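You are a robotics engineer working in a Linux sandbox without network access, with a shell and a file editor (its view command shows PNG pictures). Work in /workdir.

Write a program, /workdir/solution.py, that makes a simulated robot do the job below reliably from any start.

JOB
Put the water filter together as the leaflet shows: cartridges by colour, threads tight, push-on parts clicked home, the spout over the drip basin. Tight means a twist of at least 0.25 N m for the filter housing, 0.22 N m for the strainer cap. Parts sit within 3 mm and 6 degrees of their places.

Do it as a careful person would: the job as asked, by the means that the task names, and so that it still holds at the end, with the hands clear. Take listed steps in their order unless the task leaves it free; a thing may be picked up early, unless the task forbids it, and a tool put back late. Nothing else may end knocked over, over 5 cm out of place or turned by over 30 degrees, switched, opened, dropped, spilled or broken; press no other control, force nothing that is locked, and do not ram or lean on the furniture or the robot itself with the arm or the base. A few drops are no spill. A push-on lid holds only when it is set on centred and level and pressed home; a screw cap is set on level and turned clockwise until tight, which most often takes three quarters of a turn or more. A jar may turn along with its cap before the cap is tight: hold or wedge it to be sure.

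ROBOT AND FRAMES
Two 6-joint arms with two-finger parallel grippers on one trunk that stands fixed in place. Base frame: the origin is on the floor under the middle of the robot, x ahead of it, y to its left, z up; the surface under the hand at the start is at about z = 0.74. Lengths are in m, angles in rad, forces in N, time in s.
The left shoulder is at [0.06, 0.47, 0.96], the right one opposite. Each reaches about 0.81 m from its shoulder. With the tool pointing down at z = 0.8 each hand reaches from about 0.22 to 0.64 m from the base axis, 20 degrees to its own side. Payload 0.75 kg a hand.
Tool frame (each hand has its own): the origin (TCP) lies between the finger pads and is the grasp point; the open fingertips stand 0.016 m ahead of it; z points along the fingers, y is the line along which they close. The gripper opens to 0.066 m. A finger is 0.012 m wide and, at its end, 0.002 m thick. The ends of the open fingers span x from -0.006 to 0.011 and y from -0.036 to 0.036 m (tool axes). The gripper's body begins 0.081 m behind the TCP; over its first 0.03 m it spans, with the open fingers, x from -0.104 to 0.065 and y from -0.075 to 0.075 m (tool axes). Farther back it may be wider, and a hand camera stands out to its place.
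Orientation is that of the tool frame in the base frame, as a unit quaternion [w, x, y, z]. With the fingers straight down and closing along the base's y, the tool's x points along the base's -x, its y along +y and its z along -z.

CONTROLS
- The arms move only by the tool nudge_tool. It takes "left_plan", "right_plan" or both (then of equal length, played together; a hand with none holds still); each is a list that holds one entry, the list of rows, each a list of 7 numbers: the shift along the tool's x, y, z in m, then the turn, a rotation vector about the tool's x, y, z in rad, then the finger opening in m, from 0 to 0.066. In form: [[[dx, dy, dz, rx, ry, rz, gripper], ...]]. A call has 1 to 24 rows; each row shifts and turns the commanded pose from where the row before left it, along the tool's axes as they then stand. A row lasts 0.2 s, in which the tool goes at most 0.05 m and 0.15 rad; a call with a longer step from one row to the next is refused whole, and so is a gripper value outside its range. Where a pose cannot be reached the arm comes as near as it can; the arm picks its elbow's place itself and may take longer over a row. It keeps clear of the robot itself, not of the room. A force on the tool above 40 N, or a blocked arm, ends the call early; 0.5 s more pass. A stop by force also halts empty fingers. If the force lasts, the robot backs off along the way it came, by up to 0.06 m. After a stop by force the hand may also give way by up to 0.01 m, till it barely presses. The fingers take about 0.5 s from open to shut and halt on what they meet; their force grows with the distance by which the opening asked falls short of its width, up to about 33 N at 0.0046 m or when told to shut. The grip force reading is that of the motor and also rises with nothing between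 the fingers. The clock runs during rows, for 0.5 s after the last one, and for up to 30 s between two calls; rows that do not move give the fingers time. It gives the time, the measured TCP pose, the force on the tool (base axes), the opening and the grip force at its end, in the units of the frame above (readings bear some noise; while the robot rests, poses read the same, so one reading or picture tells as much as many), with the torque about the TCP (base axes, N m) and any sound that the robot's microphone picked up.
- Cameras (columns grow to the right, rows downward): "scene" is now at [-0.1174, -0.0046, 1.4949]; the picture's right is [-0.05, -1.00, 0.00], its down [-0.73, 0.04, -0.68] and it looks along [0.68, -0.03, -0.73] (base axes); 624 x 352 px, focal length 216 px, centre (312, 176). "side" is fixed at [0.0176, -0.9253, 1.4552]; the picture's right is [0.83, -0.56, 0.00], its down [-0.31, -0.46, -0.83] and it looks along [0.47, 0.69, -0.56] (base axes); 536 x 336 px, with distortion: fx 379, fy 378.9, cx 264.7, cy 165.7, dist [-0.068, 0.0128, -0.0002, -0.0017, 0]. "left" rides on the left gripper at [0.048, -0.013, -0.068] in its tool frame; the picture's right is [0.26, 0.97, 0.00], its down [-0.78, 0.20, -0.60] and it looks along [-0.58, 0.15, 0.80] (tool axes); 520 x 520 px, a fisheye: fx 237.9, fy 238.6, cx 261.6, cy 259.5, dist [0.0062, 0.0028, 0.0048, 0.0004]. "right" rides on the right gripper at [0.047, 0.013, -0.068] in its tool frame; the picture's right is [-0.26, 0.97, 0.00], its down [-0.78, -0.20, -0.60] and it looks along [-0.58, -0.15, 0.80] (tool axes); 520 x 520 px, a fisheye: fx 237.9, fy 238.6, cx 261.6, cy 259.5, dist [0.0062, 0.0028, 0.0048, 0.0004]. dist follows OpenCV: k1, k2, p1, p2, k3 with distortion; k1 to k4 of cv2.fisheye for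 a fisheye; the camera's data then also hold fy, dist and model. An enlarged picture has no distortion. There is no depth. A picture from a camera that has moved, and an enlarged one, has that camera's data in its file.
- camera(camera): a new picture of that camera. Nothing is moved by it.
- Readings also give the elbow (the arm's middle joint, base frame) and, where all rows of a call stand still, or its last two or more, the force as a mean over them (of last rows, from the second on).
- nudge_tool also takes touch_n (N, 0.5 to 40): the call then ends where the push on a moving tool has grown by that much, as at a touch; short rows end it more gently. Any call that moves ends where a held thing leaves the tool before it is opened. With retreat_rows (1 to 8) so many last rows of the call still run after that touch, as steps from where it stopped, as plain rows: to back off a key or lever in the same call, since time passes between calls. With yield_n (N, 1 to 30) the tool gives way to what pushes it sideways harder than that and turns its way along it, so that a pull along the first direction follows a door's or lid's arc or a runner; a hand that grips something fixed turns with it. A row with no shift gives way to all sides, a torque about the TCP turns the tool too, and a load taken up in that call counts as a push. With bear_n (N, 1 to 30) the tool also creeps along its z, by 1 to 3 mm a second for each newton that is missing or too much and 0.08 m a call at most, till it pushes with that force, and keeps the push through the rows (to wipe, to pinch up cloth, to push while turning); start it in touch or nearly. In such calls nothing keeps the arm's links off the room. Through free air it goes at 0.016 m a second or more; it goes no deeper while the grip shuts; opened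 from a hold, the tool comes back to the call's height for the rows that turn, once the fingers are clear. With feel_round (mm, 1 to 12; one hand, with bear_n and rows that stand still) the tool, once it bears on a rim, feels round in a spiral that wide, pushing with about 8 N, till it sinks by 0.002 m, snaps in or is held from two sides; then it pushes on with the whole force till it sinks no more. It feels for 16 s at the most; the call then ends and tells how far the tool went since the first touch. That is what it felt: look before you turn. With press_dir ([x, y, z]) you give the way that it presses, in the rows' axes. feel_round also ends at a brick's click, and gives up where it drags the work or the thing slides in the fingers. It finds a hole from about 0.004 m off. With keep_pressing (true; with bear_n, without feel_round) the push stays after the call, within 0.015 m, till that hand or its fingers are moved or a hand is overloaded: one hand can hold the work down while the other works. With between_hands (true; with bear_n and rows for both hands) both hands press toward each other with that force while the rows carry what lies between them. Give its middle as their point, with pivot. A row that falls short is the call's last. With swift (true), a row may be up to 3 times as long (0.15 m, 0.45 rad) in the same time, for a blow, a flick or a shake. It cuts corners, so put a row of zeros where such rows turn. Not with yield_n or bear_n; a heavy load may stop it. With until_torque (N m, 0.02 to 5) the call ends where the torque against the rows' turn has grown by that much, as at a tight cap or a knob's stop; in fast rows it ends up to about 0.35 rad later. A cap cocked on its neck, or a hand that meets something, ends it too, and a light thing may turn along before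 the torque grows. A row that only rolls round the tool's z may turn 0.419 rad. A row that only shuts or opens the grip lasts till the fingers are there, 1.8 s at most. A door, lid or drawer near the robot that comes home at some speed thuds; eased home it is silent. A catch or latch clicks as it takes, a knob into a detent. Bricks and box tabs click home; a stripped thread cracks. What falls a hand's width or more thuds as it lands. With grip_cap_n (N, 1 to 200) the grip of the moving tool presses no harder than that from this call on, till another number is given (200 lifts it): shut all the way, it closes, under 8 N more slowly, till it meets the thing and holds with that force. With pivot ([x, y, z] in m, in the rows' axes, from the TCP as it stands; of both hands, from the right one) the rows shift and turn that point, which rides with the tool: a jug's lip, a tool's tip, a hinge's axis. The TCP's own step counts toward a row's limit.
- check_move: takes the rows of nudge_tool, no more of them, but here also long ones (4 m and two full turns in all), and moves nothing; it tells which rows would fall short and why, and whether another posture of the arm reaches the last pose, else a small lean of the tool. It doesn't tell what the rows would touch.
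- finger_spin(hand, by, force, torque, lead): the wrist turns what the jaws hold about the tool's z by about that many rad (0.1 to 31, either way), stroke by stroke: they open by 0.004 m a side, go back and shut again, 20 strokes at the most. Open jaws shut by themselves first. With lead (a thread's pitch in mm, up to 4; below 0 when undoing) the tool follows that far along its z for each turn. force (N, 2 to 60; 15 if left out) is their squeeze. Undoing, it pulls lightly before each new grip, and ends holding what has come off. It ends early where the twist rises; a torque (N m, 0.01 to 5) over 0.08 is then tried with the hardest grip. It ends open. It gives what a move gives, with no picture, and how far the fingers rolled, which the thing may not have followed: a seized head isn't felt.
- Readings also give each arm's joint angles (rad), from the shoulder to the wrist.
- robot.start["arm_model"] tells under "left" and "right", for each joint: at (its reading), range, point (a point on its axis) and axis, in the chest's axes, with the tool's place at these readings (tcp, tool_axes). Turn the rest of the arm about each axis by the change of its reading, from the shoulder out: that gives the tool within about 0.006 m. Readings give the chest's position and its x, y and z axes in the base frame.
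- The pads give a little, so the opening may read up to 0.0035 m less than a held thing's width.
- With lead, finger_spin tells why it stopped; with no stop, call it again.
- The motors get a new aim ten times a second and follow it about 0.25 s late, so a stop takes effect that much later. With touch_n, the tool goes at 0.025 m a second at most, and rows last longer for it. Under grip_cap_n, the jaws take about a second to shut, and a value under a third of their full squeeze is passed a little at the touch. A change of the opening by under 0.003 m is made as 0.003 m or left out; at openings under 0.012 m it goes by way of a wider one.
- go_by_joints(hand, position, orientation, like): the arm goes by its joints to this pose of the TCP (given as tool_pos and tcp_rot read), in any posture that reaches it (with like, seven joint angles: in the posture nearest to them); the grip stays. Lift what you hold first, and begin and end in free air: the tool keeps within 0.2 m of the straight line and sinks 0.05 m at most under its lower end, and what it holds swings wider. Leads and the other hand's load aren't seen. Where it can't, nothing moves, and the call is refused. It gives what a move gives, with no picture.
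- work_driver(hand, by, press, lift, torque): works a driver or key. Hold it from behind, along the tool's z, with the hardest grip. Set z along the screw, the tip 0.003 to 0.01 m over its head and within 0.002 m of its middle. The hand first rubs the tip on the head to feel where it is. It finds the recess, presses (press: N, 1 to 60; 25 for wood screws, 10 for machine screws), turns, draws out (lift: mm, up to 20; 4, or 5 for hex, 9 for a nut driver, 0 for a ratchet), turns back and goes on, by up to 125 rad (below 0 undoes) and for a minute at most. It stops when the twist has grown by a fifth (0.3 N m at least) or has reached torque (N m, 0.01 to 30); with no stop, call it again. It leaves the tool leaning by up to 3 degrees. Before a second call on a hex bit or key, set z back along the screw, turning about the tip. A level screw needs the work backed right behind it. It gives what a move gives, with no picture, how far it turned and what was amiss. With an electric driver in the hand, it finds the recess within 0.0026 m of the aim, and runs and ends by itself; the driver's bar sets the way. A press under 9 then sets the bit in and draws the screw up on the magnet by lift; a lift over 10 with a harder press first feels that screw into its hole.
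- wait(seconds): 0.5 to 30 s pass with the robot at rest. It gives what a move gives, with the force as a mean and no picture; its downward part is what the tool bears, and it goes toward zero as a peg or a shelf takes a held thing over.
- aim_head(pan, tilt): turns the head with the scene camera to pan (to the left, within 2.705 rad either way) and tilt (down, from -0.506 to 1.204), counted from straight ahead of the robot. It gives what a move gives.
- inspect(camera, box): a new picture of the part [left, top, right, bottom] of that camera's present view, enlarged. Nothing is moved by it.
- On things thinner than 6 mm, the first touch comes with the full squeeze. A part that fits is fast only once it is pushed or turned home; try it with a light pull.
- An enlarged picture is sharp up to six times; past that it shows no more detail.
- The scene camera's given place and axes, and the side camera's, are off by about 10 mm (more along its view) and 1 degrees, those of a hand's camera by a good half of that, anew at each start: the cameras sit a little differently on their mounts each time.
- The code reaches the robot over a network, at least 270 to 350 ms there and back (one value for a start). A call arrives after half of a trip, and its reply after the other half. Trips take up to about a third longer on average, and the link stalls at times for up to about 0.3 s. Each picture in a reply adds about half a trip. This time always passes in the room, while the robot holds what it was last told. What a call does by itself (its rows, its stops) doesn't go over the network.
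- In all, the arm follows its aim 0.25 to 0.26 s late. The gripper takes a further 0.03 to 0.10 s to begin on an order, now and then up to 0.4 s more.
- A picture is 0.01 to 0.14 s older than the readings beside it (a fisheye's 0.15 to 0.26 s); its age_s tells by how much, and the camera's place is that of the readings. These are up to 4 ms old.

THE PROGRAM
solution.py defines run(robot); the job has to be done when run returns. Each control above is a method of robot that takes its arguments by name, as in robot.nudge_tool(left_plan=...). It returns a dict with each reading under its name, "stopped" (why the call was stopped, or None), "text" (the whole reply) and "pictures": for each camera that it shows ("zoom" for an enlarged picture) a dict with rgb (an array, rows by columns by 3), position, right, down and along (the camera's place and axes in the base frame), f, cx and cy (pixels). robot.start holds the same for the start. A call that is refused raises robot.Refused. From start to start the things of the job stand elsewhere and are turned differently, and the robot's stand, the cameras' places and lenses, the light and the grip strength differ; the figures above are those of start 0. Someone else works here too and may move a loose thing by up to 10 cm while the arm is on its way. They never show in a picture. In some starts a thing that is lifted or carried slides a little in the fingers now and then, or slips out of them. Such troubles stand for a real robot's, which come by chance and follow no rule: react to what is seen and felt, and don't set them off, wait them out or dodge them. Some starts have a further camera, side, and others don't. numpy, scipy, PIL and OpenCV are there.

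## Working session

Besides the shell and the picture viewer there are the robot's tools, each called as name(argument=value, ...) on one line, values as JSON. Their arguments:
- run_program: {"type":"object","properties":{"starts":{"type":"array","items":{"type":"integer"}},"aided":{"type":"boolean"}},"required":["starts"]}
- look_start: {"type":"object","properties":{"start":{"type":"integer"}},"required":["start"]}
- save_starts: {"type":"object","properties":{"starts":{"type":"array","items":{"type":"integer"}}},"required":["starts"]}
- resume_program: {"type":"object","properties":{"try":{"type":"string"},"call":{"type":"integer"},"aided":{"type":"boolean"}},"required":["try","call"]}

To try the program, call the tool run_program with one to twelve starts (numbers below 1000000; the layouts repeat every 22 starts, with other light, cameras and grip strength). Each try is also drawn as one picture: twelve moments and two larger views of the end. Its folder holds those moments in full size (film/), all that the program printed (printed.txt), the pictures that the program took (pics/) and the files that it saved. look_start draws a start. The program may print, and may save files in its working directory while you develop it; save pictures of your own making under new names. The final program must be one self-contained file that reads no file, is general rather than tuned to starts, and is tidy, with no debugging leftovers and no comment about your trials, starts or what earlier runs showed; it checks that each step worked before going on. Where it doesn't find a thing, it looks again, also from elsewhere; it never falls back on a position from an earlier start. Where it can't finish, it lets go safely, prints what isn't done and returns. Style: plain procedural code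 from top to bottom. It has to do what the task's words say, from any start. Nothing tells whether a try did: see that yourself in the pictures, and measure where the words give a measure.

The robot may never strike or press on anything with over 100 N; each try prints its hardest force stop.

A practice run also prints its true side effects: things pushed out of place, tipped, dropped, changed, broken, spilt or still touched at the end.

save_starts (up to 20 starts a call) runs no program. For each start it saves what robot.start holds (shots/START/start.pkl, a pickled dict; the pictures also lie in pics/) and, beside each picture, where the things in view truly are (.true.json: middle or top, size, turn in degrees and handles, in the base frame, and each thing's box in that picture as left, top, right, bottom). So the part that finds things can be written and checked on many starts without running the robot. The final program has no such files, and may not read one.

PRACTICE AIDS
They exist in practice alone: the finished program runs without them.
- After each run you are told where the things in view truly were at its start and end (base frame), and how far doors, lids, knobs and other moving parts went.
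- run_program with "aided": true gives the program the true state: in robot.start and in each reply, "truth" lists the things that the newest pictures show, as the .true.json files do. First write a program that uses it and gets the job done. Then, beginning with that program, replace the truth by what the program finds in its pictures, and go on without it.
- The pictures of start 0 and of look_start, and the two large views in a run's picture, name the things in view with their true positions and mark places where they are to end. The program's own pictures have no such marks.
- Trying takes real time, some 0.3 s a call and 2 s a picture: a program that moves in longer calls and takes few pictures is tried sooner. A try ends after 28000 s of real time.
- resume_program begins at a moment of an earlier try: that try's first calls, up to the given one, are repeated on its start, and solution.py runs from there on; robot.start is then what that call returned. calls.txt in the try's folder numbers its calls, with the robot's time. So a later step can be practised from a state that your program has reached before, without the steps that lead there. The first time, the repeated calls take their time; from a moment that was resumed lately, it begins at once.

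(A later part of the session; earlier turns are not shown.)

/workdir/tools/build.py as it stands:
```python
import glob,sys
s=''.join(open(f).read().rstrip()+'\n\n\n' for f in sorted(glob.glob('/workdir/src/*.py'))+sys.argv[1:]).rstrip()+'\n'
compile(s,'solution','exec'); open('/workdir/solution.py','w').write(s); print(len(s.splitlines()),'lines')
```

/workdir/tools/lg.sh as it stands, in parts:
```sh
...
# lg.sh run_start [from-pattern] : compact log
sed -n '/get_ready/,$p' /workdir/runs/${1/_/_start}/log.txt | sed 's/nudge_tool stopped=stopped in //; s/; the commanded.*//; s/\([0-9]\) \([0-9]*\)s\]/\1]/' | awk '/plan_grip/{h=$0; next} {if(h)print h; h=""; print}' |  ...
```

run_program(starts=[222,228,231,236,237,238], aided=true)

```text
start 222: the program ran to its end; ended at 938 s after 405 calls; force stops 0; side effects: none; picture: runs/039_start222/film.png
truly, at the start (base frame, m): seal ring middle [0.466, -0.36, 0.759], turned -83.0 degrees; sediment cartridge middle [0.461, 0.169, 0.784], turned -165.0 degrees; seal ring middle [0.475, -0.438, 0.759], turned -83.0 degrees; carbon cartridge middle [0.615, 0.352, 0.784], turned -97.0 degrees; seal ring middle [0.484, -0.515, 0.759], turned -83.0 degrees; membrane cartridge middle [0.625, 0.15, 0.784], turned -110.0 degrees; gauze strainer middle [0.471, 0.23, 0.756], turned -125.0 degrees; drip basin middle [0.601, -0.4, 0.75], turned -106.0 degrees; drip grid middle [0.48, -0.678, 0.75], turned 153.0 degrees; filter housing middle [0.751, 0.396, 0.769], turned 178.0 degrees; filter housing middle [0.299, 0.174, 0.769], turned -35.0 degrees; filter housing middle [0.727, 0.275, 0.769], turned -53.0 degrees; strainer cap middle [0.39, 0.044, 0.754], turned 128.0 degrees; tap knob middle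 [0.32, -0.372, 0.751], turned 108.0 degrees; swan-neck spout middle [0.698, -0.408, 0.835], turned -2.0 degrees; water filter base middle [0.525, -0.117, 0.774], turned -90.0 degrees
truly, at the end (base frame, m): seal ring middle [0.559, -0.154, 0.776], turned -72.0 degrees; sediment cartridge middle [0.461, 0.169, 0.784], turned -165.0 degrees; seal ring middle [0.559, 0.016, 0.776], turned -172.0 degrees; carbon cartridge middle [0.615, 0.352, 0.784], turned -97.0 degrees; seal ring middle [0.557, -0.069, 0.776], turned -110.0 degrees; membrane cartridge middle [0.625, 0.15, 0.784], turned -110.0 degrees; drip basin middle [0.601, -0.4, 0.75], turned -106.0 degrees; drip grid middle [0.48, -0.678, 0.75], turned 153.0 degrees; filter housing middle [0.751, 0.396, 0.769], turned 178.0 degrees; filter housing middle [0.299, 0.174, 0.769], turned -35.0 degrees; filter housing middle [0.727, 0.275, 0.769], turned -53.0 degrees; strainer cap middle [0.39, 0.044, 0.754], turned 128.0 degrees; inlet elbow middle [0.719, 0.178, 0.75], turned 98.0 degrees; tap knob middle [0.32, -0.372, 0.751], turned 108.0 degrees; swan-neck spout middle [0.698, -0.408, 0.835], turned -2.0 degrees; simmer ring middle [0.31, 0.78, 0.756], turned -90.0 degrees

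start 228: the program ran to its end; ended at 533 s after 218 calls; force stops 0; side effects: none; picture: runs/039_start228/film.png
truly, at the start (base frame, m): seal ring middle [0.438, -0.31, 0.759], turned -114.0 degrees; sediment cartridge middle [0.574, 0.299, 0.784], turned -91.0 degrees; seal ring middle [0.406, -0.381, 0.759], turned -114.0 degrees; carbon cartridge middle [0.463, 0.459, 0.784], turned 112.0 degrees; seal ring middle [0.374, -0.452, 0.759], turned -114.0 degrees; membrane cartridge middle [0.575, 0.241, 0.784], turned 107.0 degrees; gauze strainer middle [0.336, 0.219, 0.756], turned -169.0 degrees; drip basin middle [0.556, -0.279, 0.75], turned -82.0 degrees; drip grid middle [0.755, -0.499, 0.75], turned 84.0 degrees; filter housing middle [0.667, 0.164, 0.769], turned 89.0 degrees; filter housing middle [0.653, 0.478, 0.769], turned 127.0 degrees; filter housing middle [0.557, 0.404, 0.769], turned -61.0 degrees; strainer cap middle [0.505, 0.235, 0.754], turned 78.0 degrees; inlet elbow middle [0.394, 0.331, 0.75], turned -79.0 degrees; tap knob middle [0.292, -0.059, 0.751], turned -2.0 degrees; swan-neck spout middle [0.67, -0.359, 0.835], turned 4.0 degrees
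truly, at the end (base frame, m): seal ring middle [0.558, 0.029, 0.776], turned -7.0 degrees; sediment cartridge middle [0.574, 0.299, 0.784], turned -91.0 degrees; seal ring middle [0.558, 0.114, 0.776], turned -44.0 degrees; carbon cartridge middle [0.463, 0.459, 0.784], turned 112.0 degrees; seal ring middle [0.56, -0.055, 0.776], turned -17.0 degrees; membrane cartridge middle [0.575, 0.241, 0.784], turned 107.0 degrees; gauze strainer middle [0.336, 0.219, 0.756], turned -169.0 degrees; drip basin middle [0.556, -0.279, 0.75], turned -82.0 degrees; drip grid middle [0.755, -0.499, 0.75], turned 84.0 degrees; filter housing middle [0.667, 0.164, 0.769], turned 89.0 degrees; filter housing middle [0.653, 0.478, 0.769], turned 127.0 degrees; filter housing middle [0.557, 0.404, 0.769], turned -61.0 degrees; strainer cap middle [0.505, 0.235, 0.754], turned 78.0 degrees; inlet elbow middle [0.394, 0.331, 0.75], turned -79.0 degrees; tap knob middle [0.292, -0.059, 0.751], turned -2.0 degrees; swan-neck spout middle [0.67, -0.359, 0.835], turned 4.0 degrees

start 231: the program ran to its end; ended at 549 s after 226 calls; force stops 0; side effects: none; picture: runs/039_start231/film.png
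truly, at the start (base frame, m): seal ring middle [0.369, -0.173, 0.759], turned -86.0 degrees; sediment cartridge middle [0.568, 0.286, 0.784], turned -160.0 degrees; seal ring middle [0.375, -0.251, 0.759], turned -86.0 degrees; carbon cartridge middle [0.404, 0.373, 0.784], turned -114.0 degrees; seal ring middle [0.38, -0.329, 0.759], turned -86.0 degrees; membrane cartridge middle [0.629, 0.233, 0.784], turned -89.0 degrees; gauze strainer middle [0.515, 0.352, 0.756], turned 55.0 degrees; drip basin middle [0.498, -0.354, 0.75], turned -89.0 degrees; drip grid middle [0.484, -0.267, 0.75], turned -52.0 degrees; filter housing middle [0.304, 0.267, 0.769], turned 177.0 degrees; filter housing middle [0.734, 0.312, 0.769], turned -141.0 degrees; filter housing middle [0.46, 0.257, 0.769], turned 141.0 degrees; strainer cap middle [0.368, -0.066, 0.754], turned 122.0 degrees; inlet elbow middle [0.645, 0.416, 0.75], turned -41.0 degrees; tap knob middle [0.517, -0.528, 0.751], turned 1.0 degrees; swan-neck spout middle [0.687, -0.239, 0.835], turned -6.0 degrees
truly, at the end (base frame, m): seal ring middle [0.558, -0.054, 0.776], turned -39.0 degrees; sediment cartridge middle [0.568, 0.286, 0.784], turned -160.0 degrees; seal ring middle [0.559, 0.029, 0.776], turned -6.0 degrees; carbon cartridge middle [0.404, 0.373, 0.784], turned -114.0 degrees; seal ring middle [0.559, 0.114, 0.776], turned 6.0 degrees; membrane cartridge middle [0.629, 0.233, 0.784], turned -89.0 degrees; gauze strainer middle [0.515, 0.352, 0.756], turned 55.0 degrees; drip basin middle [0.498, -0.354, 0.75], turned -89.0 degrees; drip grid middle [0.484, -0.267, 0.75], turned -52.0 degrees; filter housing middle [0.304, 0.267, 0.769], turned 177.0 degrees; filter housing middle [0.734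, 0.312, 0.769], turned -141.0 degrees; filter housing middle [0.46, 0.257, 0.769], turned 141.0 degrees; strainer cap middle [0.368, -0.066, 0.754], turned 122.0 degrees; inlet elbow middle [0.645, 0.416, 0.75], turned -41.0 degrees; tap knob middle [0.517, -0.528, 0.751], turned 1.0 degrees; swan-neck spout middle [0.687, -0.239, 0.835], turned -6.0 degrees

start 236: the program ran to its end; ended at 703 s after 325 calls; force stops 0; side effects: none; picture: runs/039_start236/film.png
truly, at the start (base frame, m): seal ring middle [0.475, -0.377, 0.759], turned -90.0 degrees; sediment cartridge middle [0.304, 0.051, 0.784], turned 172.0 degrees; seal ring middle [0.475, -0.455, 0.759], turned -90.0 degrees; carbon cartridge middle [0.318, 0.16, 0.784], turned -46.0 degrees; seal ring middle [0.475, -0.533, 0.759], turned -90.0 degrees; membrane cartridge middle [0.501, 0.145, 0.784], turned -13.0 degrees; gauze strainer middle [0.416, 0.098, 0.756], turned 52.0 degrees; drip basin middle [0.62, -0.46, 0.75], turned 88.0 degrees; drip grid middle [0.682, -0.591, 0.75], turned 69.0 degrees; filter housing middle [0.607, 0.119, 0.769], turned -14.0 degrees; filter housing middle [0.778, 0.293, 0.769], turned -35.0 degrees; filter housing middle [0.527, 0.382, 0.769], turned 80.0 degrees; strainer cap middle [0.351, 0.266, 0.754], turned -82.0 degrees; inlet elbow middle [0.537, 0.271, 0.75], turned -27.0 degrees; tap knob middle [0.401, -0.389, 0.751], turned 11.0 degrees; swan-neck spout middle [0.752, -0.387, 0.835], turned 9.0 degrees
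truly, at the end (base frame, m): seal ring middle [0.559, -0.071, 0.776], turned -46.0 degrees; sediment cartridge middle [0.304, 0.051, 0.784], turned 172.0 degrees; seal ring middle [0.561, -0.156, 0.776], turned -58.0 degrees; carbon cartridge middle [0.318, 0.16, 0.784], turned -46.0 degrees; seal ring middle [0.56, 0.014, 0.776], turned -51.0 degrees; membrane cartridge middle [0.501, 0.145, 0.784], turned -13.0 degrees; gauze strainer middle [0.416, 0.098, 0.756], turned 52.0 degrees; drip basin middle [0.62, -0.46, 0.75], turned 88.0 degrees; drip grid middle [0.682, -0.591, 0.75], turned 69.0 degrees; filter housing middle [0.607, 0.119, 0.769], turned -14.0 degrees; filter housing middle [0.778, 0.293, 0.769], turned -35.0 degrees; filter housing middle [0.527, 0.382, 0.769], turned 80.0 degrees; strainer cap middle [0.351, 0.266, 0.754], turned -82.0 degrees; inlet elbow middle [0.537, 0.271, 0.75], turned -27.0 degrees; tap knob middle [0.401, -0.389, 0.751], turned 11.0 degrees; swan-neck spout middle [0.752, -0.387, 0.835], turned 9.0 degrees

start 237: the program ran to its end; ended at 799 s after 335 calls; force stops 0; side effects: none; picture: runs/039_start237/film.png
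truly, at the start (base frame, m): seal ring middle [0.479, -0.291, 0.759], turned -89.0 degrees; sediment cartridge middle [0.687, 0.262, 0.784], turned 86.0 degrees; seal ring middle [0.48, -0.369, 0.759], turned -89.0 degrees; carbon cartridge middle [0.297, 0.336, 0.784], turned 41.0 degrees; seal ring middle [0.481, -0.447, 0.759], turned -89.0 degrees; membrane cartridge middle [0.455, 0.232, 0.784], turned -75.0 degrees; gauze strainer middle [0.654, 0.405, 0.756], turned 150.0 degrees; drip basin middle [0.584, -0.283, 0.75], turned -74.0 degrees; drip grid middle [0.363, -0.215, 0.75], turned 45.0 degrees; filter housing middle [0.606, 0.235, 0.769], turned -74.0 degrees; filter housing middle [0.751, 0.396, 0.769], turned -15.0 degrees; filter housing middle [0.309, 0.137, 0.769], turned 108.0 degrees; strainer cap middle [0.503, 0.436, 0.754], turned -107.0 degrees; inlet elbow middle [0.524, 0.504, 0.75], turned -110.0 degrees; tap knob middle [0.594, -0.532, 0.751], turned -103.0 degrees; swan-neck spout middle [0.696, -0.367, 0.835], turned -12.0 degrees
truly, at the end (base frame, m): seal ring middle [0.559, 0.03, 0.776], turned 87.0 degrees; sediment cartridge middle [0.687, 0.262, 0.784], turned 86.0 degrees; seal ring middle [0.56, -0.056, 0.776], turned 19.0 degrees; carbon cartridge middle [0.297, 0.336, 0.784], turned 41.0 degrees; seal ring middle [0.558, 0.114, 0.776], turned -41.0 degrees; membrane cartridge middle [0.455, 0.232, 0.784], turned -75.0 degrees; gauze strainer middle [0.654, 0.405, 0.756], turned 150.0 degrees; drip basin middle [0.584, -0.283, 0.75], turned -74.0 degrees; drip grid middle [0.363, -0.215, 0.75], turned 45.0 degrees; filter housing middle [0.606, 0.235, 0.769], turned -74.0 degrees; filter housing middle [0.751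, 0.396, 0.769], turned -15.0 degrees; filter housing middle [0.309, 0.137, 0.769], turned 108.0 degrees; strainer cap middle [0.503, 0.436, 0.754], turned -107.0 degrees; inlet elbow middle [0.524, 0.504, 0.75], turned -110.0 degrees; tap knob middle [0.594, -0.532, 0.751], turned -103.0 degrees; swan-neck spout middle [0.696, -0.367, 0.835], turned -12.0 degrees

start 238: the program ran to its end; ended at 641 s after 274 calls; force stops 0; side effects: none; picture: runs/039_start238/film.png
truly, at the start (base frame, m): seal ring middle [0.475, -0.277, 0.759], turned -90.0 degrees; sediment cartridge middle [0.606, 0.383, 0.784], turned -171.0 degrees; seal ring middle [0.475, -0.355, 0.759], turned -90.0 degrees; carbon cartridge middle [0.738, 0.384, 0.784], turned -148.0 degrees; seal ring middle [0.475, -0.433, 0.759], turned -90.0 degrees; membrane cartridge middle [0.565, 0.225, 0.784], turned -90.0 degrees; gauze strainer middle [0.405, 0.136, 0.756], turned -42.0 degrees; drip basin middle [0.606, -0.438, 0.75], turned -83.0 degrees; drip grid middle [0.762, -0.459, 0.75], turned -149.0 degrees; filter housing middle [0.679, 0.251, 0.769], turned -5.0 degrees; filter housing middle [0.499, 0.272, 0.769], turned -69.0 degrees; filter housing middle [0.616, 0.487, 0.769], turned -64.0 degrees; strainer cap middle [0.3, 0.269, 0.754], turned -119.0 degrees; inlet elbow middle [0.36, 0.438, 0.75], turned -147.0 degrees; tap knob middle [0.401, -0.431, 0.751], turned 167.0 degrees; swan-neck spout middle [0.738, -0.34, 0.835], turned -28.0 degrees
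truly, at the end (base frame, m): seal ring middle [0.559, 0.029, 0.776], turned 84.0 degrees; sediment cartridge middle [0.606, 0.383, 0.784], turned -171.0 degrees; seal ring middle [0.56, -0.054, 0.776], turned -16.0 degrees; carbon cartridge middle [0.738, 0.384, 0.784], turned -148.0 degrees; seal ring middle [0.558, 0.116, 0.776], turned -52.0 degrees; membrane cartridge middle [0.565, 0.225, 0.784], turned -90.0 degrees; gauze strainer middle [0.405, 0.136, 0.756], turned -42.0 degrees; drip basin middle [0.606, -0.438, 0.75], turned -83.0 degrees; drip grid middle [0.762, -0.459, 0.75], turned -149.0 degrees; filter housing middle [0.679, 0.251, 0.769], turned -5.0 degrees; filter housing middle [0.499, 0.272, 0.769], turned -69.0 degrees; filter housing middle [0.616, 0.487, 0.769], turned -64.0 degrees; strainer cap middle [0.3, 0.269, 0.754], turned -119.0 degrees; inlet elbow middle [0.36, 0.438, 0.75], turned -147.0 degrees; tap knob middle [0.401, -0.431, 0.751], turned 167.0 degrees; swan-neck spout middle [0.738, -0.34, 0.835], turned -28.0 degrees
```

```bash
cd /workdir; for s in 222 228 231 236 237 238; do echo "== $s"; grep -h "DROPPING\|find_again\|seated\|take False\|Trace\|left \[\|thud\|force" runs/039_start$s/log.txt | sed 's/ turn [-0-9]*//; s/ bias.*//; s/ t0 y.*//; s/^\[[0-9]* //; s/(.\{3,4\} .\{3,4\} .\{3,4\}) t0.0//; s/ mm towards.*//' | cut -c1-62 | tr '\n' '|'; echo; done
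```

```text
== 222
DROPPING (0, 0) True 6|191s] find_again ring (567 -74 783)t21|208s] seated False (6.5 -2.4 9.8) t21.3 true 565 -73 786 t21 y|237s] take False gap 65.6 true 558 -71 776|245s] find_again ring (558 -72 775)|262s] seated True  true 558 -71 776|DROPPING (-0.086, 0.025) True 8|316s] find_again ring (474 -45 775)|358s] take False gap 65.9 true 476 -42 776|367s] find_again ring (475 -43 775)|408s] take False gap 65.9 true 478 -43 776|417s] find_again ring (477 -44 776)|476s] find_again ring (476 -43 775)|518s] take False gap 65.9 true 476 -42 776|527s] find_again ring (476 -43 775)|570s] take False gap 65.9 true 476 -42 776|579s] find_again ring (475 -43 775)|621s] take False gap 65.9 true 471 -35 776|629s] find_again ring (470 -36 776)|749s] find_again ring (547 19 786)t21|792s] take False gap 65.6 true 559 16 776|801s] find_again ring (558 15 776)|817s] seated True  true 559 16 776|DROPPING (-0.04, -0.045) True 8|865s] find_again ring (527 -114 776)|929s] seated True  true 559 -154 776|left []|
== 228
DROPPING (0, 0) False 7|256s] find_again ring (551 106 775)|270s] seated True  true 558 114 776|DROPPING (-0.086, 0.025) True 8|324s] find_again ring (472 49 776)|444s] find_again ring (551 21 776)|460s] seated True  true 558 29 776|DROPPING (-0.04, -0.045) False 5|508s] find_again ring (551 -64 776)|524s] seated True  true 560 -55 776|left []|
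== 231
DROPPING (0, 0) False 6|249s] find_again ring (562 119 775)|263s] seated True  true 559 114 776|DROPPING (-0.086, 0.025) True 6|321s] find_again ring (480 59 775)|361s] take False gap 65.8 true 462 56 776|369s] find_again ring (464 61 776)|479s] seated True  true 559 29 776|DROPPING (-0.086, 0.025) False 7|525s] find_again ring (561 -50 775)|539s] seated True  true 558 -54 776|left []|
== 236
DROPPING (0, 0) True 2|185s] find_again ring (560 -74 776)|202s] seated True  true 559 -71 776|DROPPING (-0.086, 0.025) True 7|252s] find_again ring (470 -48 775)|292s] take False gap 66.1 true 465 -46 776|301s] find_again ring (465 -50 775)|425s] seated True  true 560 14 776|DROPPING (-0.086, 0.025) True 6|473s] find_again ring (473 -45 775)|512s] take False gap 66.1 true 473 -41 776|521s] find_again ring (473 -45 775)|560s] take False gap 66.1 true 478 -38 776|569s] find_again ring (479 -42 774)|694s] seated True  true 561 -156 776|left []|
== 237
DROPPING (0, 0) False 3|255s] find_again ring (549 118 775)|270s] seated True  true 558 114 776|DROPPING (-0.086, 0.025) True 9|324s] find_again ring (463 58 775)|366s] take False gap 65.9 true 475 54 776|375s] find_again ring (466 57 775)|418s] take False gap 65.9 true 475 48 776|426s] find_again ring (466 51 775)|545s] find_again ring (339 -85 741)|603s] seated False (1.0 -1.0 7.7) t14.7 true 560 29 784 t16 y8|607s] seated False (1.0 -0.8 7.4) t15.4 true 560 29 784 t16 y8|634s] take False gap 65.9 true 559 30 776|643s] find_again ring (550 33 775)|659s] seated True  true 559 30 776|DROPPING (-0.11, -0.04) True 3|708s] find_again ring (444 -4 775)|775s] find_again ring (551 -52 776)|790s] seated True  true 560 -56 776|left []|
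== 238
DROPPING (0, 0) False 4|256s] find_again ring (544 132 775)|272s] seated True  true 558 116 776|DROPPING (-0.086, 0.025) True 6|326s] find_again ring (463 70 775)|367s] take False gap 65.9 true 478 51 776|375s] find_again ring (463 67 776)|501s] seated True  true 559 29 776|DROPPING (-0.11, -0.04) True 4|551s] find_again ring (456 5 742)|551s] find_again ring (456 5 742)|551s] find_again ring (433 5 775)|630s] seated True  true 560 -54 776|left []|
```

```bash
cd /workdir && ls src && awk 'length>140{print FILENAME": "FNR}' src/*.py; tar czf src_040.tgz src && python3 tools/build.py && wc solution.py && md5sum solution.py && grep -n "open(\|pickle\|say(" solution.py; python3 -m py_compile solution.py; python3 -m pyflakes solution.py 2>&1 | head
```

```text
a_geometry.py
b_solids.py
c_things.py
d_pictures.py
e_arm.py
f_find.py
g_plan.py
h_survey.py
i_handling.py
ia_freeing.py
j_mounting.py
k_run.py
2433 lines
  2433  16215 123568 solution.py
828229d5b23d4b523948dba24fe55a97  solution.py
python3.13: No module named pyflakes
```

```bash
cd /workdir && diff <(tar xzOf src_034.tgz) <(tar xzOf src_040.tgz 2>/dev/null) | head -5; diff solution_034.py.bak solution.py | head -300
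```

```text
57c57,58
<         if not mount_part(robot, easiest_part(steps[0])):
---
>         part = easiest_part(steps[0])
>         if not mount_part(robot, part):
393a394,400
> @functools.cache
> def ways_to_lean(kind):
>     """The poses in which a flat part can rest with one side raised on something."""
>     return [on_table(kind, rot_z(azimuth) @ rot_y(21 * DEG) @ rot_z(-azimuth) @ T[:3, :3])
>             for azimuth in np.arange(0, 360, 30) * DEG for T in ways_to_rest(kind, False)[::2] if kind in ("ring", "basin", "grid")]
> 
> 
1167c1174
<     A ring that lies askew on something pops out of a grip across it, so that one is rather taken by its wall.
---
>     A ring that lies askew on something or round it pops out of a grip across it, so that one is rather taken by its wall.
1171c1178,1182
<     return cost + (kind == "ring") * np.where(uses == MOVING, 4, 16 * (part["T"][2, 2] < np.cos(6 * DEG))), tools
---
>     if kind == "ring":
>         inside = apply(part["T"], grid_of(*[np.linspace(-0.016, 0.016, 5)] * 2) + 0.009 * UP)
>         askew, round_post = part["T"][2, 2] < np.cos(6 * DEG), distance_to(solids, inside).min() < 0.002
>         cost += np.where(uses == MOVING, 4, 16 if askew else 30 * round_post)
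>     return cost, tools
1442,1445c1453,1459
<     """Which places lie within a distance of where a part last was, and have not twice turned out to be empty."""
<     last = pose() if part["last"] is None else part["last"]
<     distances = [np.linalg.norm(places[..., :2] - T[:2, 3], axis=-1) for T in (last, *part["missed"])]
<     return (distances[0] < within) & (sum(distance < 0.015 for distance in distances[1:]) < 2)
---
>     """Which places lie within a distance of where a part last was, hold no other part like it and have not twice turned out empty."""
>     def distance(T):
>         return np.linalg.norm(places[..., :2] - T[:2, 3], axis=-1)
> 
>     twins = [other["T"] for other in ROOM["parts"] if other["kind"] == part["kind"] and other["T"] is not None and other is not part]
>     return ((distance(pose() if part["last"] is None else part["last"]) < within) & (sum(distance(T) < 0.03 for T in twins) == 0)
>             & (sum(distance(T) < 0.015 for T in part["missed"]) < 2))
1465a1480,1485
> def seats_near(part, T, within):
>     """The part's seat if it lies within a distance of T; for a ring, any neck that does."""
>     seats = [pose([*neck, part["seat"][2, 3]]) for neck in NECKS] if part["kind"] == "ring" else [part["seat"]]
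>     return [seat for seat in seats if np.linalg.norm((ROOM["base"] @ seat - T)[:2, 3]) < within]
> 
> 
1467c1487
<     """Where to look for a part first: where it last was, on its stand and, if it was lost near its seat, on that."""
---
>     """Where to look for a part first: where it last was, on its stand and, if it was lost near a seat, on that or hanging on it."""
1472,1475c1492,1497
<         if "seat" in part and np.linalg.norm((seat_of(part) - last)[:2, 3]) < 0.06:
<             likely += [pose(seat_of(part)[:3, 3] + share * part["sink"] * UP, levelled(last)[:3, :3]) for share in (0, 0.5, 1)]
<     taken = [other["T"][:3, 3] for other in ROOM["parts"] if other["kind"] == kind and other["T"] is not None and other is not part]
<     return [T for T in likely if worth_a_look(part, T[:3, 3], within) and not any(np.linalg.norm(T[:3, 3] - p) < 0.03 for p in taken)]
---
>         for seat in seats_near(part, last, 0.1 if kind == "ring" else 0.06) if "seat" in part else ():
>             place = (ROOM["base"] @ seat)[:3, 3]
>             likely += [pose(place + share * part["sink"] * UP, levelled(last)[:3, :3]) for share in (0, 0.5, 1)]
>             likely += [shifted(T, place + off * unit(T[:3, 2] * [1, 1, 0]) - (TABLE_TOP + 0.002) * UP)
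>                        for T in ways_to_lean(kind) for off in (0.005, 0.013) if kind == "ring"]
>     return [T for T in likely if worth_a_look(part, T[:3, 3], within)]
1491a1514,1515
>     if not part["level"] and max(score for score, _ in found) < CONVINCING:
>         found.append(spot(view, solids, ways_to_lean(kind), places_to_search(view, part, others, min(within, 0.2)), others, tilt))
2273c2297,2300
<     """Takes a part, regrips it on the table where that is needed, and puts it on its seat. True once it is seen to be there."""
---
>     """Takes a part, regrips it on the table where that is needed, and puts it on its seat. True once it is seen to be there.
> 
>     A ring that has dropped on another neck stays there, since the rings are all alike.
>     """
2276a2304
>         part["seat"] = (seats_near(part, part["T"], 0.018) + [part["seat"]])[0]
2375c2403,2404
<         if not mount_part(robot, easiest_part(steps[0])):
---
>         part = easiest_part(steps[0])
>         if not mount_part(robot, part):
2377c2406
<         steps.pop(0)
---
>         steps.remove(min(steps, key=lambda step: (step[0] != part["kind"], np.linalg.norm(part["seat"][:2, 3] - step[1]))))
```

```bash
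cd /workdir && cp solution.py solution_040.py.bak && sed -n 2255,2433p solution.py
```

```text
    plan = pressing_pose(part)
    if plan is None or clicked(part):
        return clicked(part)
    hand, at, point = plan
    at = reach_for(robot, hand, at) @ at
    if part["kind"] == "spout":
        approach(robot, hand, shifted(at, 0.003 * UP), 0.01)
        set_opening(robot, hand, 0, grip_cap_n=200)
    else:
        ARMS[hand]["opening"] = 0
        slide(robot, hand, shifted(at, 0.012 * UP))
        trim(robot, hand, shifted(at, 0.005 * UP), point, (0.0015, 0.002, 3 * DEG))
        glide(robot, hand, (at - tool(hand))[2, 3] * UP - 0.003 * UP)
    for force in PRESS_FORCES:
        push(robot, hand, point, force)
        if clicked(part):
            break
    if part["kind"] == "spout":
        set_opening(robot, hand, opening_for(0.01))
    else:
        slide(robot, hand, shifted(tool(hand), 0.012 * UP), stride=0.006)
    back_off(robot, hand)
    return clicked(part)


# ---------------------------------------------------------------- one part, from the table to its place

PATIENCE = 9000


def look_over(robot, part):
    """Brings the nearer hand to where its camera has a good view of a part's seat, as near as there is room. Returns that hand."""
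    top = apply(seat_of(part), surface_points(part["kind"])[:, 2].max() * UP)
    hand = min(SIDE, key=lambda side: np.linalg.norm(shoulder(side) - top))
    ARMS[hand]["opening"] = WIDE_OPEN
    postures = np.array([within_reach(hand, pose(top, leaning(heading(top - shoulder(hand)), lean * DEG)) @ pose([0, 0, -back]))
                         for back in (0.08, 0.12, 0.16) for lean in (20, 45)])
    travel(robot, hand, postures[np.minimum(way_clearance(hand, postures, surroundings()), 0.015).argmax()])
    return hand


def bring(robot, part):
    """Takes a part, regrips it on the table where that is needed, and puts it on its seat. True once it is seen to be there.

    A ring that has dropped on another neck stays there, since the rings are all alike.
    """
    for _ in range(20):
        if HEARD["clock"] > PATIENCE or part["T"] is None and not find_again(robot, part):
            return False
        part["seat"] = (seats_near(part, part["T"], 0.018) + [part["seat"]])[0]
        off = (part["T"] - seat_of(part))[:3, 3]
        if np.linalg.norm(off) < 0.012 and off[2] > -0.0035 and upright(part["T"]):
            if seated(robot, look_over(robot, part), part):
                return True
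            if part["T"] is None:
                continue
        plan = plan_grip(part)
        if plan is None:
            if not free_up(robot, part):
                lose(part, part["T"])
            continue
        hand, at, width, place, _ = plan
        if not take(robot, hand, part, at, width):
            ROOM["failed"].append(at)
            continue
        if place is None:
            seat = carry(robot, hand, seatings(part), headroom(part))
            if seat is not None and put_on(robot, hand, seat) and seated(robot, hand, part):
                return True
            if seat is not None and still_held(robot, hand):
                ROOM["failed"].append(seat @ inv(ARMS[hand]["grip"]))
                slide(robot, hand, shifted(tool(hand), max(headroom(part) - height_over(hand, seat), 0) * UP), stride=0.008)
        if still_held(robot, hand):
            put_down(robot, hand, place)
    return False


def mount_part(robot, part):
    """Does one step of the leaflet and checks it. Where a part doesn't screw down, swivel or click, the step is done again."""
    kind, ROOM["failed"] = part["kind"], []
    for _ in range(5):
        if not bring(robot, part):
            return False
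        if kind in THREADS:
            tight = screw_tight(robot, part)
            if tight or part["on"]:
                return tight
        elif (len(spins(kind)) > 1 or swivel(robot, part)) and (kind not in CLICKED or press_home(robot, part)):
            return True
    return False


# ---------------------------------------------------------------- the job


def set_task(part, step):
    """Notes where on the base a part is to go. The grid's place goes by the basin, which has play in its frame."""
    kind, place, height, yaw, sink = step
    part.update(seat=pose([*place, height], rot_z(yaw * DEG)), sink=sink, clicks=HEARD["clicks"])
    if kind == "grid":
        basin = inv(ROOM["base"]) @ next(other["T"] for other in ROOM["parts"] if other["kind"] == "basin")
        play = np.clip(basin[:2, 3] - place, -0.0007, 0.0007)
        part["seat"] = pose([*(place + play), height], rot_z(np.clip(wrap(heading(basin[:3, 0]), np.pi / 2), -1.5 * DEG, 1.5 * DEG)))
    return part


def easiest_part(step):
    """Of the loose parts that will do for a step, the one that is the easiest to bring."""
    parts = [set_task(part, step) for part in loose_parts(step[0])]
    seen = [part for part in parts if part["T"] is not None]
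    if len(seen) < 2:
        return (seen + parts)[0]
    plans = [plan_grip(part) for part in seen]
    return seen[np.argmin([np.inf if plan is None else plan[4] for plan in plans])]


def get_ready(robot):
    """Parks the arms, finds the base and the parts, and learns how the arms really stand."""
    meet_arms(robot)
    for hand, arm in ARMS.items():
        follow(robot, hand, joint_line(hand, arm["angles"], rest_angles(hand)), rest=0)
        settle_aim(robot, hand, rest_angles(hand))
    if not (find_base(robot) or find_base(robot)):
        return False
    ROOM["parts"] = [dict(kind=kind, T=None, last=None, on=False, level=True, missed=[])
                     for kind in (*FIXTURES, *[step[0] for step in ORDER])]
    survey(robot)
    for hand in ARMS:
        learnt = learn_arm(robot, hand) or learn_arm(robot, hand)
        park(robot, hand)
        if not learnt:
            return False
    return True


def finish_up(robot):
    """Sets down what a hand still holds and takes both hands clear."""
    for hand, arm in ARMS.items():
        if arm["holds"] is not None:
            put_down(robot, hand)
        park(robot, hand)


def work_through(robot, steps):
    """Does the steps in their order and strikes each off once it is done. Stops at one that can't be done."""
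    while steps:
        if steps[0] in (ORDER[3], ORDER[6]):
            clear_the_way(robot, steps)
        part = easiest_part(steps[0])
        if not mount_part(robot, part):
            return
        steps.remove(min(steps, key=lambda step: (step[0] != part["kind"], np.linalg.norm(part["seat"][:2, 3] - step[1]))))


def undone_steps(robot):
    """The basin and the grid only lie in their places, so they are looked for once more. Returns the steps to do again."""
    parts = [part for part in ROOM["parts"] if part["kind"] in ("basin", "grid")]
    for part in parts:
        part["on"] = False
    survey(robot)
    for part in parts:
        part["on"] = np.linalg.norm((part["T"] - seat_of(part))[:3, 3]) < 0.008
    return [step for step in ORDER if loose_parts(step[0])]


def run(robot):
    """Does the job, or as much of it as it can, and tells what is left."""
    steps = list(ORDER)
    if get_ready(robot):
        try:
            work_through(robot, steps)
            if not steps:
                steps = undone_steps(robot)
                work_through(robot, steps)
        except (robot.Refused, ValueError) as trouble:
            print("A move could not be made:", trouble)
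        finish_up(robot)
    if steps:
        print("Not done:", ", ".join(step[0] for step in steps))
```

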